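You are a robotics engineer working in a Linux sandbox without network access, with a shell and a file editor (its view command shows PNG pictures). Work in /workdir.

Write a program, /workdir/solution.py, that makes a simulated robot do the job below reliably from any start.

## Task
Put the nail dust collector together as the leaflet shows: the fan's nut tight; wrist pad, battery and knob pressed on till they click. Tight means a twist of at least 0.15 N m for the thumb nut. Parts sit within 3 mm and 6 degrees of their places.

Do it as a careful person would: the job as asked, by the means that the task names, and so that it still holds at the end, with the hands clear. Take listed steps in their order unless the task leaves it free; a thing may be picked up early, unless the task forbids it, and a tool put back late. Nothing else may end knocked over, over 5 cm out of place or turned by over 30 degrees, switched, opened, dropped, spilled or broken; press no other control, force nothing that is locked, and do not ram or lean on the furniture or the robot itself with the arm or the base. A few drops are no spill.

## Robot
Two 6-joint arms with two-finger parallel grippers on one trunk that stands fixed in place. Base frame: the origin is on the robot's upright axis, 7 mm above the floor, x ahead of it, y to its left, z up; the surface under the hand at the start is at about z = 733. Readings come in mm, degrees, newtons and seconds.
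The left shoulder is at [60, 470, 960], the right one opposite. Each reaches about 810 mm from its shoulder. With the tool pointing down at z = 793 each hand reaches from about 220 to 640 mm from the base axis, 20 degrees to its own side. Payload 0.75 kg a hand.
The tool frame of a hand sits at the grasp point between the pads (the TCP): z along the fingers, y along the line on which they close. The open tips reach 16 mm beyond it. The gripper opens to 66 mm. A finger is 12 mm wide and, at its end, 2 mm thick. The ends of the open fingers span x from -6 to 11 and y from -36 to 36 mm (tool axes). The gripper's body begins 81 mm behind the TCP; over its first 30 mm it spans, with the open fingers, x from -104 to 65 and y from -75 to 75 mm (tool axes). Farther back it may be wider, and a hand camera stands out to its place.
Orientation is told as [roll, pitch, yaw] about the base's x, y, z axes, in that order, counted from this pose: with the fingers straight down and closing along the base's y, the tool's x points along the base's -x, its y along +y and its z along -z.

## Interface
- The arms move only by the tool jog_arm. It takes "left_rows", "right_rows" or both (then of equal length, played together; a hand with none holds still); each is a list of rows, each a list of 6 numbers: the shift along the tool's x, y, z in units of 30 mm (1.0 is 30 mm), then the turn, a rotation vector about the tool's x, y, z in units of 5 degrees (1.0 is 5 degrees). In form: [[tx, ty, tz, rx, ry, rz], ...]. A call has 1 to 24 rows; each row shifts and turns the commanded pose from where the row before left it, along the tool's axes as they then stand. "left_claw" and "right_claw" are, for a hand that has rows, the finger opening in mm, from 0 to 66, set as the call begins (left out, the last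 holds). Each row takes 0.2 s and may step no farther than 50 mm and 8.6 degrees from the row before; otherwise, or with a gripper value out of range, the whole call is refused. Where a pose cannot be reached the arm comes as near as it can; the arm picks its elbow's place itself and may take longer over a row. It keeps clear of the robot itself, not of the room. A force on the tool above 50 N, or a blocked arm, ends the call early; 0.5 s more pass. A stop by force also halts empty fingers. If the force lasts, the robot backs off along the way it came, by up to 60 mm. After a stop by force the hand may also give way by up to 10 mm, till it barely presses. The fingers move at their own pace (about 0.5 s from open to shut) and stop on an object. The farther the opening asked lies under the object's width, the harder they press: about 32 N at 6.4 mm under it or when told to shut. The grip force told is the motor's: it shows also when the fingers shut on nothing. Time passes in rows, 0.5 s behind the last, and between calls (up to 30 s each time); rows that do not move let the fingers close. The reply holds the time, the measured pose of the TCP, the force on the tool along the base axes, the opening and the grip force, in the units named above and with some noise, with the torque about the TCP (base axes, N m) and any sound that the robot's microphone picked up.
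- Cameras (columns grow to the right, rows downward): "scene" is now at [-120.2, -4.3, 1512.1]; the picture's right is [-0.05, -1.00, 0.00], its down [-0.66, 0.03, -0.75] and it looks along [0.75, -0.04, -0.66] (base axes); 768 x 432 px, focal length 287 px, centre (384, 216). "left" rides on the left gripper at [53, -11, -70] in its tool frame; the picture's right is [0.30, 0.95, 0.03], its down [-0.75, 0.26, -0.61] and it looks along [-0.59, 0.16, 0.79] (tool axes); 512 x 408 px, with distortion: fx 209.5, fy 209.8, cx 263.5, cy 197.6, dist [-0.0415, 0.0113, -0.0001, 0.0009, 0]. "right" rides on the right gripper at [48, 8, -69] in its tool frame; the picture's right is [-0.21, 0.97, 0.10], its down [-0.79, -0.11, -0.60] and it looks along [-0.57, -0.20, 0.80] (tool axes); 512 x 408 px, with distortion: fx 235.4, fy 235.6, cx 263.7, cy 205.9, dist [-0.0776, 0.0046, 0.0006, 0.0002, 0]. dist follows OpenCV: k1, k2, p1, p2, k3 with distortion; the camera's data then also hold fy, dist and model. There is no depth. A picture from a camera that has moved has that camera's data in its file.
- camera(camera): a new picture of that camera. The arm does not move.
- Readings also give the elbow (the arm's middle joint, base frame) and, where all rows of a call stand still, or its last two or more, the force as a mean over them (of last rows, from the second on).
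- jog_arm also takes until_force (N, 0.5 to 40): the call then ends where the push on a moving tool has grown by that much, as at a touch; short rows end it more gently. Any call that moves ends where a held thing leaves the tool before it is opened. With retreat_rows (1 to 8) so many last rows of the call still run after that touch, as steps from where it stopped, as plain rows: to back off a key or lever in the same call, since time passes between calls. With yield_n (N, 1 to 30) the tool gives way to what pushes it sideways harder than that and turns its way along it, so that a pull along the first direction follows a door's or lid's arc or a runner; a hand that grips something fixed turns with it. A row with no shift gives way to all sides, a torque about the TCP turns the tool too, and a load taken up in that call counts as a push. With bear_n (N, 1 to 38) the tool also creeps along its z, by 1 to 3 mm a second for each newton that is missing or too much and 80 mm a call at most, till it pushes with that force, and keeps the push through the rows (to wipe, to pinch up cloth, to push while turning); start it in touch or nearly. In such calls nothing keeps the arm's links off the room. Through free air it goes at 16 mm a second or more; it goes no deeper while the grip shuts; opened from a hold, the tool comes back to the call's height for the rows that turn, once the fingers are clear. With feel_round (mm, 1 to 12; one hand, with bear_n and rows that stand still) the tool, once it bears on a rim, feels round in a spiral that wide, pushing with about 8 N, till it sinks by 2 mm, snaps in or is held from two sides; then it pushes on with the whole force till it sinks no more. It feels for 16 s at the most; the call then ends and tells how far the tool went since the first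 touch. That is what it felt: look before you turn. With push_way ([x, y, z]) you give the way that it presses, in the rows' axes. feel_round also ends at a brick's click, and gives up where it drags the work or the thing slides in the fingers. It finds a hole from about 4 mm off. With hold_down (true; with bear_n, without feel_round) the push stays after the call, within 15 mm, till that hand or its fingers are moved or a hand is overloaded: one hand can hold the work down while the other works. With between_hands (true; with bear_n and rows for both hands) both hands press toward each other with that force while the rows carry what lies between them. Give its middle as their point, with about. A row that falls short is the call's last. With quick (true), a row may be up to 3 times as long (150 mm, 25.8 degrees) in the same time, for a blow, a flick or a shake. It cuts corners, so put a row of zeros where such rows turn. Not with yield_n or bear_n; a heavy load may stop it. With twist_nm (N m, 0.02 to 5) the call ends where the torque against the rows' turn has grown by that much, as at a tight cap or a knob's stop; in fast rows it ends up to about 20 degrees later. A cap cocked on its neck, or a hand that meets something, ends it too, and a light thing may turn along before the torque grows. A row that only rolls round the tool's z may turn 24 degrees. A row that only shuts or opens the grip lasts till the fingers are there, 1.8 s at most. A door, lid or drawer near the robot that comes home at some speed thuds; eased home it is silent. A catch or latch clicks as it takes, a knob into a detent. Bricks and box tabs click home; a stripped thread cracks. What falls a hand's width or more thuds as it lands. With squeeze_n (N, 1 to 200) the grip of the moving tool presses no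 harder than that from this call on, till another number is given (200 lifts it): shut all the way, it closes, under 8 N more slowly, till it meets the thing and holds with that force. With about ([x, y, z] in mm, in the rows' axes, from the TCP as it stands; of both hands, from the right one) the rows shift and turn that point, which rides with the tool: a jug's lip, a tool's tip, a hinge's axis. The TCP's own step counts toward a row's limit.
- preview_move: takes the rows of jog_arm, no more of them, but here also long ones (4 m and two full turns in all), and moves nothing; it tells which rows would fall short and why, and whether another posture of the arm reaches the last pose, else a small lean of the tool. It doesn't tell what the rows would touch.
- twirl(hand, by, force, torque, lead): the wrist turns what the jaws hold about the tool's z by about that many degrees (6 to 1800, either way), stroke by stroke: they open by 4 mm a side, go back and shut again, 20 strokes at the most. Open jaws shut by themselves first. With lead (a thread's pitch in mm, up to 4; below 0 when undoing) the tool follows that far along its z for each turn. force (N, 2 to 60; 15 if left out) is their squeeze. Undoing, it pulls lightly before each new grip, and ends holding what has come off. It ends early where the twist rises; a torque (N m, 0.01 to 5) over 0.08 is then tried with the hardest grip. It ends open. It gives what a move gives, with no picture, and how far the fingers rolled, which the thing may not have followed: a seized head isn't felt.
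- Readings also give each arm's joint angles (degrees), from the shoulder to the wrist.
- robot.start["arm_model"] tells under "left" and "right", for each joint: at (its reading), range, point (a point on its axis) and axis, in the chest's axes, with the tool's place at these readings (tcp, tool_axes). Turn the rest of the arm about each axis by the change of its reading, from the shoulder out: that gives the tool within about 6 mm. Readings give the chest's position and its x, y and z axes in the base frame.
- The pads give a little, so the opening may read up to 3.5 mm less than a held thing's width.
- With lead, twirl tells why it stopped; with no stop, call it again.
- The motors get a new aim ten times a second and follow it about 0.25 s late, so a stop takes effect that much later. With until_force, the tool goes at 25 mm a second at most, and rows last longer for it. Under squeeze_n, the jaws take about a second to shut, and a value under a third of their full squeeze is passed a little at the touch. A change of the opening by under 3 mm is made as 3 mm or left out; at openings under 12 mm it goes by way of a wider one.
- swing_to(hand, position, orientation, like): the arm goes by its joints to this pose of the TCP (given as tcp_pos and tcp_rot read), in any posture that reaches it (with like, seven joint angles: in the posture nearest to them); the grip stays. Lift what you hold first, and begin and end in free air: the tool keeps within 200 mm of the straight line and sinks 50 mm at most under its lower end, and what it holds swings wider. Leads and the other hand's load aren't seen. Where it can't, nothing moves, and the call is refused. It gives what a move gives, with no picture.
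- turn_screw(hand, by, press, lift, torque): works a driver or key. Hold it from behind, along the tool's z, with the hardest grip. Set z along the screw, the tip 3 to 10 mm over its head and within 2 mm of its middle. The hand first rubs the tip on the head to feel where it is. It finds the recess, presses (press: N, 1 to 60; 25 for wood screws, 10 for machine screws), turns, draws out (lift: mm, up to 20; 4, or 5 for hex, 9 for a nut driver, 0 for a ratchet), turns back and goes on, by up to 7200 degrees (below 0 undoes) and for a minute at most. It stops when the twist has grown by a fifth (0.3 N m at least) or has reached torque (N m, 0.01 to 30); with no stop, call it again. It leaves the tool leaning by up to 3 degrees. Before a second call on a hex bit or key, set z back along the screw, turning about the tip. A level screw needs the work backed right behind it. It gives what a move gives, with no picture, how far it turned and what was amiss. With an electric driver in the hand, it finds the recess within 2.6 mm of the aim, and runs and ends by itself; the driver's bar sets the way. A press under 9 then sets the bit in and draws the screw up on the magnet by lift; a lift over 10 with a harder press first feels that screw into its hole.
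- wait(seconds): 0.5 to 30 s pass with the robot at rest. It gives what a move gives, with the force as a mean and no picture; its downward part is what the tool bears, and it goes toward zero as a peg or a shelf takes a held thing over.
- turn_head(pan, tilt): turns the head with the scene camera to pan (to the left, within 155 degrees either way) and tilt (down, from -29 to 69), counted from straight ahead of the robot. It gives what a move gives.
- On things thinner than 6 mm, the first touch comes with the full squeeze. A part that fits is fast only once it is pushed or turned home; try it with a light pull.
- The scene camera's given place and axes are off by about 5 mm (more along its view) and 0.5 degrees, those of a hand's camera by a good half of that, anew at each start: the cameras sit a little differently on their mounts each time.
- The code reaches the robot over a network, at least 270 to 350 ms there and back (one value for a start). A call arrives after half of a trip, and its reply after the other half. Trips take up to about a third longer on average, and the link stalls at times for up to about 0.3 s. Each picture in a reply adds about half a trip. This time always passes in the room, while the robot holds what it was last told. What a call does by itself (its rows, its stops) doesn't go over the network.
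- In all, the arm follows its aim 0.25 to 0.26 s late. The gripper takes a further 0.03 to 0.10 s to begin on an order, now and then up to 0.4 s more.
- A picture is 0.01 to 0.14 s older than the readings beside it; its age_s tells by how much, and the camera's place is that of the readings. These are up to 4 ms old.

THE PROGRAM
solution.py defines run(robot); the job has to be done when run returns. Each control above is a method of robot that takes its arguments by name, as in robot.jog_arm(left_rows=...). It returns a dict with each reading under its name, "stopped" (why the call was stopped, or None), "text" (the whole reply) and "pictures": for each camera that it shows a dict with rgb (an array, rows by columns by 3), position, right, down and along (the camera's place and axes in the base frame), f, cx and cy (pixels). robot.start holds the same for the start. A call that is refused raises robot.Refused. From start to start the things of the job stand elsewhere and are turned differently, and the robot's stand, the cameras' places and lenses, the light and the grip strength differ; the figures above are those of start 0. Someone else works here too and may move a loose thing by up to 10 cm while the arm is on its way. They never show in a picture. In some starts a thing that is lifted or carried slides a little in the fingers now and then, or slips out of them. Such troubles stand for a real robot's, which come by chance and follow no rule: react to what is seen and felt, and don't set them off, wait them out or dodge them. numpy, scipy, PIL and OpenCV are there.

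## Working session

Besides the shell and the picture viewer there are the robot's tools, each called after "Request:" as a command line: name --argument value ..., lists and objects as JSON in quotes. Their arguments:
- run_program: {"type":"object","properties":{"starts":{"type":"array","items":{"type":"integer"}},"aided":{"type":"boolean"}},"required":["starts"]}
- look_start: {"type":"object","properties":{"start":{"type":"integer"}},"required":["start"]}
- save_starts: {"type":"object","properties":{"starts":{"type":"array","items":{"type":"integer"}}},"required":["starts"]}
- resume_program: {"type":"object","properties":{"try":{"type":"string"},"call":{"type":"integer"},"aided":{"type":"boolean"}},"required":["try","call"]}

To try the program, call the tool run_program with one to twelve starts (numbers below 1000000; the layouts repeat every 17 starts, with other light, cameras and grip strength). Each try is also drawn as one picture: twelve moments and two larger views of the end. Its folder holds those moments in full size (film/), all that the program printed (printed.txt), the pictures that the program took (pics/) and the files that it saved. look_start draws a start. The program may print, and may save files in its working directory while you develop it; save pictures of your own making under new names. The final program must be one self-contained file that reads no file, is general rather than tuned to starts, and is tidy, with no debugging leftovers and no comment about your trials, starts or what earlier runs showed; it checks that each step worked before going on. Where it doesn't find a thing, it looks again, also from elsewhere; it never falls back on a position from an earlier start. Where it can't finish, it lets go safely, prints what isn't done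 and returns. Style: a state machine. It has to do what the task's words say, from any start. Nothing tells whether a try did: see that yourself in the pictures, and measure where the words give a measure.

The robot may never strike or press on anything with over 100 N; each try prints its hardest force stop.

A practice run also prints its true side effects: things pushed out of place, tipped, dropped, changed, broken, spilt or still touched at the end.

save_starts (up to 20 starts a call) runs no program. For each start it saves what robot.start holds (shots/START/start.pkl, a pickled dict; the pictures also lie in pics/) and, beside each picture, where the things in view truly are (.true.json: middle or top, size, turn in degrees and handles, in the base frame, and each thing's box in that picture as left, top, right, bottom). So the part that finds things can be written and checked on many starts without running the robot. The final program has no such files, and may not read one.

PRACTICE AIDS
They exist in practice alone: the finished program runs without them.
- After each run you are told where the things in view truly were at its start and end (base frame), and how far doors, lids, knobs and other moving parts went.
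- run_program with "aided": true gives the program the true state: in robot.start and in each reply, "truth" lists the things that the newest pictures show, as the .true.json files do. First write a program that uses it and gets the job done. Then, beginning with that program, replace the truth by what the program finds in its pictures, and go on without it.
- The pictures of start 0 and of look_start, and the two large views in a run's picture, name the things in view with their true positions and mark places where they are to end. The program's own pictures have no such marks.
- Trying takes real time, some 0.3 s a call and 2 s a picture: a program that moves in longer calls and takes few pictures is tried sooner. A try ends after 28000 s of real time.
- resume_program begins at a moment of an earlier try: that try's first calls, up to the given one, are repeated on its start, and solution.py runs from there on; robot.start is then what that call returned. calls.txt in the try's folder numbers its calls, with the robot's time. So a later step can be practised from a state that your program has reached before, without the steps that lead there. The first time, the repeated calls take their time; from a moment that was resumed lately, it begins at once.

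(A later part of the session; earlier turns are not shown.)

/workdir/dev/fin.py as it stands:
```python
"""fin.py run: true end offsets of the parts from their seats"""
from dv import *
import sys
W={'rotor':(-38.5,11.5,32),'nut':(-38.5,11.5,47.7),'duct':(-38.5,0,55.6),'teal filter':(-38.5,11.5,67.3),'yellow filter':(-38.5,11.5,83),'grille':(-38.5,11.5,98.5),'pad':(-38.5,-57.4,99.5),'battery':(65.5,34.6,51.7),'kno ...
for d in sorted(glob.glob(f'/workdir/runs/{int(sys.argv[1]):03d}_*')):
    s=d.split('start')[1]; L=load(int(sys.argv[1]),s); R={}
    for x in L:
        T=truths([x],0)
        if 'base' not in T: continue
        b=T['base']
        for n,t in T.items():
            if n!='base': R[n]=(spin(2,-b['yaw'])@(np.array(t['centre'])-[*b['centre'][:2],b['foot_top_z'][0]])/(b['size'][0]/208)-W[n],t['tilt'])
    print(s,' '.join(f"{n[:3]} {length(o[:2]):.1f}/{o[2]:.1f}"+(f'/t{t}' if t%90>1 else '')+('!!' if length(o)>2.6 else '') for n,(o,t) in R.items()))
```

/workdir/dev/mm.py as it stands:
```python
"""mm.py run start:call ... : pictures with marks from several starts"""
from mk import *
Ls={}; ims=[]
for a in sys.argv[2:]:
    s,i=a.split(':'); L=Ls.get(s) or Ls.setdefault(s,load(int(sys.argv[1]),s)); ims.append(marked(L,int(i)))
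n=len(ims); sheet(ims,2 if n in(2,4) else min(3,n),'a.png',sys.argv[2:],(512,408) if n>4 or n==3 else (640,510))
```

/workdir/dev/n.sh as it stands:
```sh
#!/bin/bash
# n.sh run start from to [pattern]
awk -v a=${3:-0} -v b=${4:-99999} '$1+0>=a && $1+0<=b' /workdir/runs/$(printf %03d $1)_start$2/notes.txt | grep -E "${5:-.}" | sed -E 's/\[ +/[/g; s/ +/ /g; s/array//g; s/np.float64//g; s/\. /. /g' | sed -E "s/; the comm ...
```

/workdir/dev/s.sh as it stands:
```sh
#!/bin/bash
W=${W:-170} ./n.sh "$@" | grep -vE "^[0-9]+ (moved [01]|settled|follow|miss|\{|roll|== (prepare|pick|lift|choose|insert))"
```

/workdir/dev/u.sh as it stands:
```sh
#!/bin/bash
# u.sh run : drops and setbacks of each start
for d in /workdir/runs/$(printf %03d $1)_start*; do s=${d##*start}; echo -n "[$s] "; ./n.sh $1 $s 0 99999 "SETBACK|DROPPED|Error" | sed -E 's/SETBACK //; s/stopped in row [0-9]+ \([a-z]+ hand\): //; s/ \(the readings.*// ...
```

Request:
run_program --starts '[102,103,104,105]' --aided true

```text
start 102: the program ran to its end; ended at 1809 s after 629 calls; force stops 0; side effects: none; picture: runs/043_start102/film.png
truly, at the start (base frame, mm): dust collector base middle [526.0, 29.0, 759.0], turned -168.0 degrees; black fan rotor middle [584.0, 183.0, 748.0], turned -47.0 degrees; white fan duct middle [508.0, 364.0, 777.0], turned 47.0 degrees; teal carbon filter middle [477.0, -335.0, 746.0], turned 8.0 degrees; yellow pleated filter middle [435.0, -205.0, 746.0], turned 104.0 degrees; metal grille middle [615.0, -144.0, 746.0], turned 116.0 degrees; thumb nut middle [403.0, 164.0, 739.0], turned -66.0 degrees; pink wrist pad middle [627.0, -289.0, 756.0], turned -76.0 degrees; blue battery pack middle [389.0, 451.0, 750.0], turned -170.0 degrees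; black speed knob middle [690.0, -240.0, 741.0], turned -60.0 degrees; duct board middle [499.0, 330.0, 740.0], turned -103.0 degrees
truly, at the end (base frame, mm): dust collector base middle [363.0, 9.0, 759.0], turned 109.0 degrees; white fan duct middle [376.0, -26.0, 788.0], turned 110.0 degrees; yellow pleated filter middle [365.0, -31.0, 815.0], turned 110.0 degrees; metal grille middle [365.0, -30.0, 830.0], turned 110.0 degrees; pink wrist pad middle [430.0, -7.0, 832.0], turned -70.0 degrees; blue battery pack middle [309.0, 60.0, 785.0], turned 110.0 degrees; black speed knob middle [690.0, -240.0, 741.0], turned -60.0 degrees; duct board middle [498.0, 330.0, 740.0], turned -103.0 degrees; filter board middle [515.0, -249.0, 742.0], turned -76.0 degrees
Not done: knob, grille

start 103: the program ran to its end; ended at 1561 s after 633 calls; force stops 0; side effects: none; picture: runs/043_start103/film.png
truly, at the start (base frame, mm): dust collector base middle [479.0, -39.0, 763.0], turned -87.0 degrees; black fan rotor middle [563.0, 155.0, 751.0], turned 128.0 degrees; white fan duct middle [584.0, 414.0, 779.0], turned 15.0 degrees; teal carbon filter middle [333.0, -243.0, 749.0], turned 163.0 degrees; yellow pleated filter middle [402.0, -399.0, 749.0], turned -147.0 degrees; metal grille middle [538.0, -219.0, 749.0], turned 148.0 degrees; thumb nut middle [300.0, 8.0, 742.0], turned -158.0 degrees; pink wrist pad middle [641.0, -392.0, 757.0], turned -96.0 degrees; blue battery pack middle [378.0, 266.0, 753.0], turned 81.0 degrees; black speed knob middle [679.0, -263.0, 745.0], turned 56.0 degrees; duct board middle [458.0, 260.0, 743.0], turned -91.0 degrees
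truly, at the end (base frame, mm): dust collector base middle [356.0, 0.0, 763.0], turned -82.0 degrees; white fan duct middle [351.0, 38.0, 792.0], turned -82.0 degrees; yellow pleated filter middle [362.0, 39.0, 818.0], turned 98.0 degrees; metal grille middle [363.0, 40.0, 834.0], turned -82.0 degrees; pink wrist pad middle [295.0, 30.0, 835.0], turned -82.0 degrees; blue battery pack middle [400.0, -59.0, 788.0], turned -84.0 degrees; black speed knob middle [331.0, -69.0, 785.0], turned 149.0 degrees; filter board middle [490.0, -317.0, 745.0], turned -83.0 degrees; duct board middle [458.0, 260.0, 743.0], turned -91.0 degrees
The collector is assembled.

start 104: the program ran to its end; ended at 1229 s after 509 calls; force stops 0; side effects: none; picture: runs/043_start104/film.png
truly, at the start (base frame, mm): dust collector base middle [495.0, -109.0, 763.0], turned -91.0 degrees; black fan rotor middle [542.0, 151.0, 751.0], turned -104.0 degrees; white fan duct middle [560.0, 300.0, 781.0], turned 168.0 degrees; teal carbon filter middle [338.0, -317.0, 749.0], turned 164.0 degrees; yellow pleated filter middle [549.0, -323.0, 749.0], turned -150.0 degrees; metal grille middle [425.0, -482.0, 749.0], turned 6.0 degrees; thumb nut middle [420.0, 68.0, 748.0], turned 48.0 degrees; pink wrist pad middle [572.0, -472.0, 760.0], turned 90.0 degrees; blue battery pack middle [417.0, 278.0, 753.0], turned -174.0 degrees; black speed knob middle [679.0, -364.0, 744.0], turned 106.0 degrees; duct board middle [473.0, 204.0, 743.0], turned -86.0 degrees; filter board middle [467.0, -403.0, 745.0], turned -90.0 degrees
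truly, at the end (base frame, mm): dust collector base middle [338.0, -107.0, 763.0], turned -66.0 degrees; white fan duct middle [321.0, -71.0, 793.0], turned -66.0 degrees; yellow pleated filter middle [332.0, -67.0, 821.0], turned -66.0 degrees; metal grille middle [332.0, -66.0, 837.0], turned 114.0 degrees; pink wrist pad middle [267.0, -95.0, 839.0], turned 114.0 degrees; blue battery pack middle [398.0, -154.0, 789.0], turned -67.0 degrees; black speed knob middle [333.0, -184.0, 786.0], turned -154.0 degrees; filter board middle [467.0, -403.0, 745.0], turned -90.0 degrees; duct board middle [473.0, 204.0, 743.0], turned -86.0 degrees
The collector is assembled.

start 105: the program ran to its end; ended at 2062 s after 767 calls; force stops 0; side effects: none; picture: runs/043_start105/film.png
truly, at the start (base frame, mm): dust collector base middle [443.0, -115.0, 770.0], turned 3.0 degrees; black fan rotor middle [472.0, 108.0, 759.0], turned 43.0 degrees; white fan duct middle [520.0, 298.0, 787.0], turned -117.0 degrees; teal carbon filter middle [411.0, -445.0, 757.0], turned 9.0 degrees; yellow pleated filter middle [517.0, -273.0, 757.0], turned 98.0 degrees; metal grille middle [407.0, -315.0, 757.0], turned -174.0 degrees; thumb nut middle [318.0, 83.0, 756.0], turned -83.0 degrees; pink wrist pad middle [569.0, -411.0, 767.0], turned 100.0 degrees; blue battery pack middle [351.0, 178.0, 761.0], turned -177.0 degrees; black speed knob middle [512.0, -436.0, 758.0], turned 179.0 degrees; duct board middle [392.0, 202.0, 751.0], turned -86.0 degrees; filter board middle [462.0, -363.0, 753.0], turned -81.0 degrees; leaflet middle [715.0, -21.0, 877.0], turned -84.0 degrees
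truly, at the end (base frame, mm): dust collector base middle [378.0, -63.0, 770.0], turned -25.0 degrees; white fan duct middle [343.0, -47.0, 799.0], turned -26.0 degrees; yellow pleated filter middle [348.0, -37.0, 825.0], turned 154.0 degrees; metal grille middle [348.0, -37.0, 840.0], turned 154.0 degrees; pink wrist pad middle [320.0, -97.0, 841.0], turned 154.0 degrees; blue battery pack middle [449.0, -60.0, 795.0], turned -25.0 degrees; black speed knob middle [421.0, -121.0, 792.0], turned -116.0 degrees; filter board middle [462.0, -363.0, 753.0], turned -81.0 degrees; duct board middle [392.0, 202.0, 751.0], turned -86.0 degrees
Not done: duct, grille
```

```bash
cd /workdir/dev && ./u.sh 43; python fin.py 43; ./s.sh 43 102 500 560 | head -50
```

```text
[102]  | 115 it is not where it was | 516 no grasp reaches it x12
[103]  | 138 the held thing left the tool x2 | 520 it cannot be seated as it is held
[104] 
[105]  | 232 the collector is not where it was x4 | 337 it does not go in x2 | 618 the collector is not where it was x22
102 rot 1.6/-0.9 duc 1.3/-0.3 tea 2.0/0.0 yel 0.4/-0.6 gri 1.0/-1.0 nut 0.4/-0.5 pad 1.7/-0.0 bat 0.6/0.6 kno 453.1/-41.2!!
103 rot 0.7/0.2 duc 0.3/0.7 tea 0.5/0.0 yel 0.5/-0.6 gri 1.1/-0.0 nut 0.7/0.5 pad 0.9/-0.0 bat 1.1/0.6 kno 0.4/0.0
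104 rot 0.9/-0.2 duc 0.9/0.3 tea 1.5/0.1 yel 1.5/-0.2 gri 0.7/-0.3 nut 0.9/0.4 pad 0.4/0.6 bat 0.7/0.3 kno 0.2/-0.1
105 rot 0.8/-0.1 duc 1.2/1.0 tea 0.7/0.7 yel 0.9/0.4 gri 0.9/0.4 nut 0.8/0.7 pad 0.9/0.4 bat 1.1/0.8 kno 0.9/0.2
500 sink [-1.5 0.7 20.4 0.1 0.2 0 ] [-7.6 12.4 11.8] (T([64.8, 34.1, 72.3]), 0.0, 2)
501 hold kept 0.81 0.81 84 [-0.1 0 0.2 -0.1 0 0 ] w 21.80
502 push 6 [2.3 -5.9 2.8] [-1.6 2.2 -4.6] False
503 push 11 [2.4 -5.5 3.6] [-1.6 1.8 -10.5] False
504 push 16 [0.1 0 12.4] [-1.5 1.8 -14.1] False
505 push 21 [4.5 -6.4 13.7] [-1.3 1.9 -20.3] True
506 in [-4.6 0 0.1 0 1.2 -0.2] (T([66.1, 34.6, 52.3]), 1.0, 0)
508 == check battery left
510 track base 0.46 0.59 512 all 0.61 513 [6.5 -0.8 -0.1 0 0 0.3]
510 host base 0.36 99 [-1.5 0.4 0 0 0 0 ]
510 check 0.76 76 [-2.7 0.3 1.4 0 0 -2.5] (T([66.1, 34.6, 52.3]), 1.0, 0)
512 == find knob left
514 bore -0.03
514 recognise knob 1.00 44 44 [699.3 -239.5 1.7 0 0 0 ] moved 3.73 False
516 track knob 1.00 1.00 47 all 0.81 91 [0.9 0.5 -0.8 0 0 0 ]
516 bore -0.02
516 near right board 0.72 173 [1.7 5.7 -0.3 0 -0.1 0 ]
516 relay inf Counter({'table': 311, 'seat': 24})
516 SETBACK no grasp reaches it
516 == recover knob right
521 == find knob right
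523 bore -0.01
523 recognise knob 0.98 44 44 [700.4 -239.4 1.6 0 0 0 ] moved 0.46 True
525 track knob 1.00 1.00 48 all 0.99 92 [-0.2 0.1 -1.2 0 0 0 ]
525 bore -0.04
525 near right board 0.78 224 [1.4 6. -0.4 -0.1 -0.1 0.1]
525 relay inf Counter({'table': 311, 'seat': 24})
525 SETBACK no grasp reaches it
525 == recover knob right
530 == find knob right
532 bore -0.03
532 recognise knob 0.98 44 44 [700.4 -240 1.3 0 0 0 ] moved 0.73 True
534 track knob 1.00 1.00 48 all 0.98 92 [0.1 0.5 -1.5 0 0 0 ]
534 bore -0.05
534 near right board 0.82 222 [2. 5.9 -0.3 -0.1 -0.1 0 ]
534 relay inf Counter({'table': 311, 'seat': 24})
534 SETBACK no grasp reaches it
534 == recover knob right
539 == find knob right
541 bore -0.03
541 recognise knob 0.97 44 44 [700.6 -239.3 1.2 -0.2 -0.3 0 ] moved 0.21 True
543 track knob 0.99 0.99 47 all 0.99 91 [-0.2 0.2 -1. 0.2 0.3 0 ]
543 bore -0.02
543 near right board 0.85 223 [1.5 6.1 -0.2 -0.1 -0.1 0.1]
543 relay inf Counter({'table': 311, 'seat': 24})
543 SETBACK no grasp reaches it
543 == recover knob right
548 == check duct right
550 track base 0.64 0.64 161 all 0.64 161 [-0.3 1.4 -0.1 0 0 -1. ]
550 host base 0.79 134 [0 0 0 0 0 -0.]
```

```bash
cd /workdir && cat src/d_vision.py; sed -n 1,200p src/b_outline.py
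```

```text
# ---------------------------------------------------------------- pictures

Fit = namedtuple('Fit', 'pose share count information')


class Picture:
    def __init__(self, shot, pose):
        self.rgb = cv2.GaussianBlur(np.asarray(shot['rgb'], np.float32), (0, 0), 0.6)
        self.brightness = log_colour(np.median(self.rgb[::8, ::8]))
        self.focal = np.array([shot['f'], shot.get('fy', shot['f'])])
        self.centre = np.array([shot['cx'], shot['cy']])
        self.lens = shot.get('dist', np.zeros(5))
        self.pose = pose
        self.covered = np.zeros(self.rgb.shape[:2], np.uint8)

    @property
    def eye(self):
        return self.pose[:3, 3]

    def pixels(self, points):
        local = place(inverse(self.pose), points)
        depth = np.maximum(local[..., 2], 1.0)
        x, y = local[..., 0] / depth, local[..., 1] / depth
        k1, k2, p1, p2, k3 = self.lens
        r2 = np.minimum(x * x + y * y, 3.5)
        swell = 1 + r2 * (k1 + r2 * (k2 + r2 * k3)) + np.clip(2 * (p1 * y + p2 * x), -0.02, 0.02)
        return np.stack([x * swell + p2 * r2, y * swell + p1 * r2], -1) * self.focal + self.centre

    def shows(self, pixels):
        size = np.array(self.covered.shape[::-1])
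        cells = np.clip(np.rint(pixels), 0, size - 1).astype(int)
        return ((pixels > 3) & (pixels < size - 4)).all(-1) & (self.covered[cells[..., 1], cells[..., 0]] == 0)

    def cover(self, points):
        """Marks the convex hull of the points as a part of the picture that tells nothing."""
        hull = cv2.convexHull(np.clip(self.pixels(points), -2e4, 2e4).astype(np.int32))
        cv2.fillConvexPoly(self.covered, hull, 1)
        cv2.polylines(self.covered, [hull], True, 1, 7)

    def colours(self, pixels, image=None):
        return cv2.remap(self.rgb if image is None else image, pixels.astype(np.float32), None, cv2.INTER_CUBIC,
                         borderMode=cv2.BORDER_REPLICATE)

    def edges(self, shape, pose, reach, screens=()):
        """For each edge point in view: where it is, how its image moves across the edge with it,
        how far off (in pixels, within reach) the picture's edge lies, and how clear that edge is."""
        points, tangents, tints = shape.seen_from(pose, self.eye, screens)
        shown = self.shows(self.pixels(points))
        points, tangents, tints = points[shown], tangents[shown], tints[shown]
        if not len(points):
            return points, points, np.zeros(0), np.zeros(0)
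        pixels = self.pixels(points)
        along = unit(self.pixels(points + 0.5 * tangents) - pixels)
        across = np.c_[-along[:, 1], along[:, 0]]
        slopes = ((self.pixels(points[:, None] + 0.1 * np.eye(3)) - pixels[:, None]) * across[:, None]).sum(2) * 10
        steps = np.arange(-reach - 1, reach + 1.01, 0.5)
        track = pixels[:, None] + across[:, None] * steps[:, None]
        profiles = [self.colours(track + along[:, None] * side) for side in (-1.2, 0, 1.2)]
        profile, lengthwise = sum(profiles) / 3, np.sqrt(((profiles[2] - profiles[0])[:, 2:-2] ** 2).mean(2)) / 2.4
        contrast = np.sqrt(((profile[:, 2:] - profile[:, :-2]) ** 2).mean(2))
        change = log_colour(profile[:, :-4]) - log_colour(profile[:, 4:])
        before, middle, after, steps = contrast[:, :-2], contrast[:, 1:-1], contrast[:, 2:], steps[2:-2]
        fitting = (tints == ANY)[:, None] | ((change * TINTS[tints][:, None]).sum(2) > 0.08 * length(change))
        fitting &= lengthwise < 0.3 * middle + 0.6
        strength = np.sqrt(middle) * np.exp(-0.8 * (steps / reach) ** 2) * (fitting & (middle >= before) & (middle > after))
        best = np.arange(len(points)), strength.argmax(1)
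        bend = np.minimum(before[best] - 2 * middle[best] + after[best], -1e-6)
        offsets = steps[best[1]] + 0.25 * np.clip((before[best] - after[best]) / bend, -1, 1)
        return points, slopes, offsets, np.clip((middle[best] - 1.5) / 7, 0, 1) * (strength[best] > 0)

    def spacing(self, points):
        """Weights by which points that crowd together in the picture count as one."""
        pixels = (self.pixels(points) @ (1, 1j)).astype(np.complex64)
        return 1 / np.maximum(1 - np.abs(pixels[:, None] - pixels) / 5, 0).sum(1)

    def discord(self, shape, pose, screens=()):
        """What speaks against the pose: a wrong colour inside the shape's edges, or that they all fall on one line."""
        pixels = self.pixels(0.7 * shape.seen_from(pose, self.eye, screens)[0] + 0.3 * shape.middle(pose))
        pixels = pixels[self.shows(pixels)]
        if len(pixels) < 3:
            return 0.0
        colour = np.median(log_colour(self.colours(pixels[None]))[0], 0)
        long, short = np.linalg.svd(pixels - pixels.mean(0), compute_uv=False)
        return max(0.0, shape.colour.distance(np.r_[-np.diff(colour), (colour.mean() - self.brightness) / 2]), 0.5 - 3 * short / long)

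    def plan_view(self, low, high, pitch, height):
        """Log colours of a level plane on a grid over x (rows) and y (columns), and where it is in view."""
        grid = np.stack(np.meshgrid(np.arange(low[0], high[0], pitch), np.arange(low[1], high[1], pitch), [height],
                                    indexing='ij'), -1)[:, :, 0]
        blur = 0.4 * pitch * self.focal[0] / length(grid.mean((0, 1)) - self.eye)
        pixels = self.pixels(grid)
        return log_colour(self.colours(pixels, cv2.GaussianBlur(self.rgb, (0, 0), blur))), self.shows(pixels)


def log_colour(rgb):
    return np.log(np.maximum(rgb, 0) + 14)


def fit(shape, pose, pictures, slack, reaches=(8, 6, 4, 3, 2, 2), screens=(), pivot=None):
    """Moves the pose till the shape's edges lie on those in the pictures.

    slack tells how far it may be off along and about the axes of the pivot."""
    pivot = shift(*pose[:3, 3]) if pivot is None else pivot
    stiffness = np.diag(2.0 / np.square(slack))
    local, step = inverse(pivot) @ pose, np.zeros(6)
    for reach in reaches:
        found = [picture.edges(shape, pose, reach, screens) for picture in pictures]
        points, slopes, offsets, clarity = (np.concatenate(column) for column in zip(*found))
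        if len(points) < 10:
            return Fit(pose, 0.0, 0, np.zeros((6, 6)))
        levers = points - place(pivot, step[:3])
        jacobian = np.c_[slopes @ pivot[:3, :3], np.radians(np.cross(levers, slopes)) @ pivot[:3, :3]]
        for power in (1, 2, 2):
            weights = clarity / (1 + (offsets / (0.25 * reach + 0.2)) ** 2) ** power
            information = jacobian.T @ (jacobian * weights[:, None])
            change = np.linalg.solve(information + stiffness, jacobian.T @ (weights * offsets) - stiffness @ step)
            step, offsets = step + change, offsets - jacobian @ change
        pose = pivot @ nudge(step) @ local
    matched = (np.abs(offsets) < np.maximum(0.8, shape.PLAY * length(slopes))) & (clarity > 0.1)
    spacing = np.concatenate([picture.spacing(edges[0]) for picture, edges in zip(pictures, found)])
    return Fit(pose, float(np.average(matched, weights=spacing)), len(points), information)


def tilt_of(pose):
    """How far the pose's most upright axis is from the vertical."""
    return arccos(np.abs(pose[2, :3]).max())


def flattened(shape, pose):
    """The pose turned about the shape's middle till it has no tilt."""
    axis, middle = pose[:3, np.abs(pose[2, :3]).argmax()], shift(*shape.middle(pose))
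    return middle @ turn(*unit(np.cross(axis, UP * axis[2])) * tilt_of(pose)) @ inverse(middle) @ pose


def level(slack):
    return np.r_[slack[:3], np.minimum(slack[3:5], 0.15), slack[5]]


def merit(match):
    return match.count * (match.share - 0.35)


def unaliased(shape, match, picture, slack, screens, pivot=None):
    """The match, unless one of the shape's aliases fits clearly better."""
    others = [fit(shape, match.pose @ alias, [picture], slack, (8, 6, 4, 3, 2, 2), screens, pivot) for alias in shape.aliases]
    return max([match] + [other for other in others if other.share > match.share + 0.02], key=lambda option: option.share * option.count ** 0.2)


def best_fit(shape, guesses, picture, slack, screens=()):
    """The best fit from any of the guesses. The thing is taken to lie flat unless it fits clearly better tilted."""
    def best(poses, allowed):
        match = max((fit(shape, pose, [picture], allowed, (10, 8, 6, 4, 3, 2, 2), screens) for pose in poses), key=merit)
        return unaliased(shape, match, picture, allowed, screens)

    free = best(guesses, slack)
    if tilt_of(free.pose) < 0.5:
        return free
    flat = best([flattened(shape, pose) for pose in [free.pose] + guesses], level(slack))
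    return flat if merit(flat) > 0.85 * merit(free) else free


class EdgeMaps:
    """How well the edges of a picture, laid on level planes, agree with each direction and tint."""

    def __init__(self, picture, low, high, pitch):
        self.picture, self.window = picture, (low, high, pitch)
        self.gradients, self.fields, self.maps = {}, {}, {}

    def gradient(self, height):
        if height not in self.gradients:
            colours, shown = self.picture.plan_view(*self.window, height)
            colours = cv2.GaussianBlur(colours, (0, 0), 0.7)
            shown = cv2.erode(shown.astype(np.uint8), np.ones((3, 3)))[..., None]
            self.gradients[height] = [cv2.Sobel(colours, -1, i, 1 - i, scale=0.25) * shown for i in (0, 1)]
        return self.gradients[height]

    def field(self, height, tint):
        if (height, tint) not in self.fields:
            x, y = self.gradient(height)
            if tint == ANY:
                xx, xy, yy = (x * x).sum(2), (x * y).sum(2), (y * y).sum(2)
                x, y, size = xx - yy, 2 * xy, xx + yy + 0.02
            else:
                x, y = x @ TINTS[tint], y @ TINTS[tint]
                size = np.sqrt(x * x + y * y + 0.01)
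            self.fields[height, tint] = x / size, y / size
        return self.fields[height, tint]

    def response(self, height, tint, direction):
        if (height, tint, direction) not in self.maps:
            angle = math.radians(direction) * (2 if tint == ANY else 1)
            x, y = self.field(height, tint)
            self.maps[height, tint, direction] = x * math.cos(angle) + y * math.sin(angle)
        return self.maps[height, tint, direction]


def search(picture, shape, stances, centre, span, count, coarseness=1.0):
    """Likely poses (with scores, best first) of a shape within span of the centre.

    stances: pairs of a pose over the origin and the angle by which it may be turned about the vertical."""
    size = max(length(place(pose, shape.cloud())[:, :2]).max() for pose, _ in stances)
    far = length(picture.eye - [*centre[:2], 0]) / picture.focal[0]
    pitch = coarseness * max(0.7 * far, min(3.5, 1.0 + size / 50))
    centre, cells = np.array(centre[:2], float), (2 * np.ones(2) * span / pitch).astype(int) + 1
    rim = int((size + 25) / pitch)
    low = centre - (cells // 2 + rim) * pitch
    maps = EdgeMaps(picture, low, low + (cells + 2 * rim + 0.5) * pitch, pitch)
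    poses = [turn(z=yaw) @ pose for pose, period in stances
             for yaw in np.linspace(0, period, int(math.radians(period) * size / pitch / 2.2) + 1, endpoint=False)]
    best, best_pose = np.full(cells, -1, np.float32), np.zeros(cells, int)
    for number, pose in enumerate(poses):
        points, tangents, tints = shape.seen_from(shift(*centre) @ pose, picture.eye)
        chosen = np.linspace(0, len(points) - 1, min(len(points), 110)).astype(int)
        points, tangents, tints = points[chosen], tangents[chosen], tints[chosen]
        rays = (points - picture.eye) / (points - picture.eye)[:, 2:]
        heights = np.rint(points[:, 2:] / 10) * 10
        corners = np.clip(np.rint(((points + rays * (heights - points[:, 2:]))[:, :2] - centre) / pitch) + rim, 0, 2 * rim)
        tangents = tangents - rays * tangents[:, 2:]
        directions = np.rint(np.degrees(np.arctan2(tangents[:, 0], -tangents[:, 1])) / 20) % 18 * 20
        score = np.zeros(cells, np.float32)
        for row, column, *kind in np.c_[corners, heights, tints, directions].astype(int).tolist():
            score += maps.response(*kind)[row:row + cells[0], column:column + cells[1]]
        score /= max(len(points), 30)
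        best_pose[score > best] = number
        best = np.maximum(best, score)
    found = []
    for _ in range(count):
        cell = np.unravel_index(best.argmax(), best.shape)
        found.append((float(best[cell]), shift(*(low + (np.array(cell) + rim) * pitch)) @ poses[best_pose[cell]]))
        cv2.circle(best, (int(cell[1]), int(cell[0])), int(max(12, size / 3) / pitch / len(stances)), -1, -1)
    return found


def search_tumbled(picture, shape, rests, point, heights, screens):
    """The best fit of a shape that may lie at any tilt near the point, with its middle at about one of the heights."""
    def refined(pose):
        match = fit(shape, pose, [picture], (10, 10, 15, 10, 10, 10), (13, 10, 8, 6, 4, 3, 2, 2), screens)
        points = place(match.pose, shape.samples[:, :3])
        gaps = np.min([points[:, 2] + 5] + [screen.distance(place(inverse(at), points)) for screen, at in screens], 0)
        return match._replace(share=match.share - 3 * np.mean(gaps < -2) - 2 * picture.discord(shape, match.pose, screens))

    tilts, matches = np.vstack([np.zeros(3), ring(6) * 20, ring(12) * 40, ring(16) * 62][:4 if len(rests) == 1 else 3]), []
    for rest, height in itertools.product(rests, heights):
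        stances = [(shift(z=height) @ turn(*tilt) @ shift(*-shape.middle(rest.pose)) @ rest.pose, rest.period) for tilt in tilts]
        matches += [refined(pose) for _, pose in search(picture, shape, stances, point, 100, 12, 1.7)]
    best = max(matches, key=merit)
    for step in np.random.default_rng(0).normal(0, (3, 3, 6, 6, 6, 5), (40, 6)):
        middle = shift(*shape.middle(best.pose))
        best = max(best, refined(middle @ nudge(step) @ inverse(middle) @ best.pose), key=merit)
    return best


# ---------------------------------------------------------------- edge models

# How the inner side of an edge differs from the outer one, as weights on log(red, green, blue).
ANY, DARK, LIGHT, TEAL, YELLOW, PINK, BLUE = range(7)
TINTS = np.array([[0, 0, 0], [-.2, -.2, -.2], [.2, .2, .2], [-1, .9, .1], [.58, .58, -.92],
                  [1.1, -1.8, .7], [-.3, -.7, 1]], np.float32)
# Ranges of a surface's log(red / green), log(green / blue) and half its log brightness against the picture's.
UNKNOWN_COLOUR, CHARCOAL = Box((-9, -9, -9), (9, 9, 9)), Box((-0.13, -0.11, -9), (0.13, 0.09, -0.02))
BRASS, ROSE, COBALT = Box((-9, 0.42, -9), (9, 9, 9)), Box((0.25, -9, -9), (9, 0.05, 9)), Box((-9, -9, -9), (-0.08, -0.11, 9))


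class Shape:
    """Sampled edges of a thing, and solids that fill it. Edges run anticlockwise round their inner side."""
    PLAY = 0.4  # how far an edge may be from where the model has it

    def __init__(self, *solids, envelopes=()):
        self.opaque, self.solids = solids, solids + envelopes
        self.points = np.vstack([np.zeros((0, 3))] + [solid.cloud() for solid in self.solids])
        self.samples = np.zeros((0, 15))
        self.fine = False  # edges added while this is set show only from near by
        self.colour = UNKNOWN_COLOUR
        self.aliases = []  # moves after which most of the edges fit again

    def add(self, points, tangents, tint=ANY, radius=0.0, quadrant=np.zeros(6)):
        """With a radius, the edge is the contour of a cylinder round the points, within that quadrant."""
        rows = np.full((len(points), 15), float(self.fine))
        rows[:, :3], rows[:, 3:6], rows[:, 6], rows[:, 7], rows[:, 8:14] = points, tangents, tint, radius, quadrant
        self.samples = np.vstack([self.samples, rows])

    def line(self, start, end, count, *look):
        start, end = np.array(start, float), np.array(end, float)
        shares = (np.arange(count) + 0.75) / (count + 0.5)
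        self.add(start + shares[:, None] * (end - start), unit(end - start), *look)

    def rectangle(self, centre, half, counts, tint=ANY):
        corners = np.array([[-1, -1, 0], [1, -1, 0], [1, 1, 0], [-1, 1, 0]]) * [*half, 0] + centre
        for i in range(4):
            self.line(corners[i], corners[(i + 1) % 4], counts[i % 2], tint)

    def circle(self, centre, radius, count, *look):
        self.add(ring(count) * radius + centre, np.cross([0, 0, 1], ring(count)), *look)

    def rod(self, start, end, count, *look):
        self.line(start, end, count, *look)
        self.line(end, start, count, *look)

    def rounded_box(self, low, high, radius, counts, tint=ANY, underside=True):
        ends = {-1: np.array(low, float) + radius, 1: np.array(high, float) - radius}
        for i, side_j, side_k in itertools.product(range(3), (-1, 1), (-1, 1)):
            j, k = (i + 1) % 3, (i + 2) % 3
            quadrant = np.r_[side_j * np.eye(3)[j], side_k * np.eye(3)[k]]
            if underside or min(quadrant[2], quadrant[5]) >= 0:
                start, end = ends[-1].copy(), ends[1].copy()
                start[[j, k]] = end[[j, k]] = ends[side_j][j], ends[side_k][k]
                self.rod(start, end, counts[i], tint, radius, quadrant)

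    def hides(self, points, eye):
        return np.any([solid.hides(points, eye) for solid in self.solids], 0)

    def distance(self, points):
        return np.min([solid.distance(points) for solid in self.solids], 0)

    def cloud(self):
        return self.points

    def middle(self, pose):
        cloud = self.cloud()
        return place(pose, (cloud.min(0) + cloud.max(0)) / 2)

    def seen_from(self, pose, eye, screens=()):
        """Points, tangents and tints of the edges that show from the eye when the shape is at the pose.

        screens: pairs of a shape and its pose that may hide them."""
        eye = place(inverse(pose), eye)
        points, tangents, tints, radii, first, second, fine = np.split(self.samples, [3, 6, 7, 8, 11, 14], 1)
        toward = eye - points
        toward -= tangents * (toward * tangents).sum(1, keepdims=True)
        sine = np.minimum(radii / (length(toward)[:, None] + 1e-9), 1)
        outward = unit(toward) * sine + np.cross(tangents, unit(toward)) * np.sqrt(1 - sine ** 2)
        points = points + outward * radii
        shown = ((outward * first).sum(1) >= 0) & ((outward * second).sum(1) >= 0) & (sine[:, 0] < 0.8)
        shown &= (fine[:, 0] == 0) | (length(eye) < 550)
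        for solid in self.opaque:
            shown &= ~solid.hides(points + 0.45 * outward * radii, eye)
        for screen, at in screens:
            onto = inverse(at) @ pose
            shown[shown] = ~screen.hides(place(onto, points[shown]), place(onto, eye))
        return place(pose, points[shown]), tangents[shown] @ pose[:3, :3].T, tints[shown, 0].astype(int)


class Assembly(Shape):
    """The edges of several shapes that hide each other, given as pairs of a shape and its pose."""
    PLAY = 1.0

    def __init__(self, pieces):
        super().__init__()
        self.pieces, self.points = pieces, np.vstack([place(at, shape.cloud()) for shape, at in pieces])

    def seen_from(self, pose, eye, screens=()):
        placed = [(shape, pose @ at) for shape, at in self.pieces]
        found = [shape.seen_from(at, eye, [*screens, *placed[:i], *placed[i + 1:]]) for i, (shape, at) in enumerate(placed)]
        return [np.concatenate(column) for column in zip(*found)]
```

```bash
cd /workdir/dev && ./s.sh 43 105 215 260 | head -40; echo ....; ./s.sh 43 105 595 660 | head -50; cat mk.py; python mm.py 43 102:514 102:516 105:232 105:618
```

```text
217 recognise duct 0.92 262 360 [525.9 307.7 4.9 0 0 -116.9] moved 31.28 False
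219 track duct 0.76 0.74 376 all 0.81 637 [-0.2 -0.4 0.4 -0.3 0.4 0.3]
219 near left board 0.16 74 [6. -0.2 1.8 0 0 -0.5]
219 plan 1.28 left tilt 0.54 skew (0, 0) at [-56.5 -2. 69.2]
222 track duct 0.83 0.80 156 all 0.76 792 [0.4 0.1 0.1 0.2 -0.3 -0.2]
226 track duct 0.79 0.79 132 all 0.76 665 [-0.3 -0.1 0.1 -0.2 0.3 0 ]
229 hold kept 0.90 0.90 106 [0.3 0.1 0.6 -0.1 0 0 ] w 7.30
229 == carry duct left
229 == align duct left
231 view [50 -0.3 77.9] 0.39
232 hold kept 0.71 0.71 106 [0 -0.1 -0.2 0.1 0.1 0 ] w 7.30
232 track base hidden 24
232 recognise base 0.04 24 327 [399.2 -55.4 -0.1 0 0 -21.9] moved 0.66 False
232 SETBACK the collector is not where it was
232 == recover duct left
237 == carry duct left
237 == align duct left
239 view [70.7 68.8 81.3] 35.06
240 hold (0, 0) 0.30 0.68 98 [-0.9 0.2 -3.5 1.1 3.1 0.1] w 7.30
240 track base 0.06 0.06 53 all 0.02 58 [-0.1 0.2 0 0 0 -0.1]
240 recognise base 0.83 83 352 [373.7 -64.9 0.3 0 0 -22.5] moved 26.67 False
240 SETBACK the collector is not where it was
240 == recover duct left
245 == carry duct left
245 == align duct left
246 view [120.9 118.1 80.5] 34.89
247 hold kept 0.79 0.79 98 [0.1 0 -0.1 0 0 0 ] w 7.30
247 track base 0.23 0.23 67 all 0.21 67 [1.9 1.9 0 0 0 -1.8]
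247 recognise base 0.72 80 340 [381.7 -45.3 -0.5 0 0 -23.2] moved 19.51 False
247 SETBACK the collector is not where it was
247 == recover duct left
251 == carry duct left
251 == align duct left
253 view [48.9 -0.4 79.6] 35.02
254 hold kept 0.68 0.68 99 [0 0 0 0 0 -0.] w 7.30
254 track base 0.02 0.02 43 all 0.05 43 [1.7 -0.4 0 0 0 0.4]
254 recognise base 0.93 72 326 [371.9 -64.7 -3.8 0 0 -22.3] moved 28.31 False
254 SETBACK the collector is not where it was
254 == recover duct left
259 == carry duct left
....
595 view [0.3 1.2 51.5] 0.45
596 hold kept 0.80 0.80 32 [0 0 0.1 0 0 0 ] w 24.80
596 track base 0.14 0.20 317 all 0.19 317 [1.8 1.9 0 0 0 -0.5]
596 recognise base 0.89 330 761 [380.5 -63.6 -1. 0.1 -0.1 -24.6] moved 23.98 False
596 host base 0.82 74 [-0.2 -0.3 0 0 0 0.1]
599 hold kept 0.75 0.75 32 [-0.1 0.1 0.1 0 0 0 ] w 24.80
599 track base 0.89 0.91 262 all 0.88 592 [0.3 0.3 -0.4 0 0 -0.3]
599 host base 0.87 132 [-0.3 -0.5 0.1 0 0 0.3]
604 down [-0.8 0.3 8.5 0 0.6 0.1] [-2. -2.3 1.9] (T([65.7, -36.1, 57.7]), -92.0, 1)
605 feel [-1.2 -0.9 5.4] | heard: snap | stopped in row 4 (right hand): it sank and bears again, or is held from two sides
606 entered [0 0 0 0 0.4 0.2] [-0.2 0.8 1.8] (T([65.9, -34. , 49.4]), -91.0, 0)
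607 sink [0 0.2 -0.1 0.1 -0.3 0 ] [5.4 4.5 1.7] (T([65.9, -34. , 49.4]), -91.0, 0)
608 hold (0, -6) 0.58 0.81 18 [1.9 0.7 -2.8 0.2 4. -0.2] w 24.80
608 sunk [-2.9 -1.8 -3.1 -2.8 2.4 -0.2] (T([65.9, -34. , 49.4]), -91.0, 0)
609 in [-2.8 -1.8 -3. -2.8 2.4 -0.2] (T([65.9, -34. , 49.4]), -91.0, 0)
611 == check knob right
614 track base 0.57 0.63 564 all 0.63 564 [-0.6 -1.7 -0.2 0 -0.1 -0.7]
614 host base 0.52 110 [0.3 0.6 0 0 0 0.2]
614 check 1.00 62 [-0.2 0.1 -0.2 0 0 0 ] (T([65.4, -35.4, 49.4]), -91.0, 0)
616 == check grille right
618 track base 0.16 0.16 354 all 0.16 354 [-1.8 0.5 0 0 0 -0.1]
618 recognise base 0.47 460 761 [377.1 -63.9 0.4 0 0 -25.3] moved 26.37 False
618 SETBACK the collector is not where it was
618 == recover grille right
622 == check grille right
624 track base 0.15 0.16 370 all 0.16 374 [-1.6 1.5 0 0 0 -0.1]
624 recognise base 0.47 458 745 [377.2 -64.1 0.4 0 0 -25.3] moved 26.33 False
624 SETBACK the collector is not where it was
624 == recover grille right
628 == check grille right
630 track base 0.16 0.17 353 all 0.16 353 [-1.6 0 0 0 0 -0.2]
630 recognise base 0.51 462 761 [377.4 -63.9 0.6 0 -0.1 -25.5] moved 26.10 False
630 SETBACK the collector is not where it was
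630 == recover grille right
634 == check grille right
636 track base 0.18 0.17 378 all 0.17 378 [-1.3 1.4 0 0 0 -0.1]
636 recognise base 0.47 464 759 [377.4 -64.1 0.5 0 0 -25.4] moved 26.16 False
636 SETBACK the collector is not where it was
636 == recover grille right
640 == check duct right
643 track base 0.07 0.10 192 all 0.07 188 [-5.8 -2.7 0 0 0 -1.5]
643 recognise base 0.71 169 374 [377.9 -64.8 2.1 0 0 -25. ] moved 26.06 False
643 host base 0.79 136 [0.1 -0.1 0 0 0 0 ]
643 check 0.92 105 [-0.4 0.6 -0.8 -0.2 0.3 -0.5] (T([-39.6, -0.3, 56.6]), -1.0, 0)
646 == check grille right
648 track base 0.14 0.14 397 all 0.14 398 [-0.8 1.6 0 0 0 0.1]
648 recognise base 0.52 462 769 [377.7 -64.4 -0.1 0 0 -25.3] moved 25.82 False
648 SETBACK the collector is not where it was
648 == recover grille right
652 == check grille right
"""mk.py run start call... : pictures with marks"""
from dv import *
import sys
def marked(L,i,z=2):
    while L[i][0]!='camera': i-=1
    S=L[i][2]['pictures'][L[i][1]['camera']]; M=L[i][2].get('marks',[]); poses={}
    for cam,p in M: poses.update(p)
    return draw(Picture(S,M[-1][0] if M else np.eye(4)),[(SHAPES[k],T) for k,T in poses.items()],z)
if __name__=='__main__':
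    L=load(int(sys.argv[1]),sys.argv[2]); I=[int(x) for x in sys.argv[3:]]
    sheet([marked(L,i) for i in I],2 if len(I) in(2,4) else min(3,len(I)),'a.png',I,(512,408) if len(I)>4 or len(I)==3 else (640,510))
```

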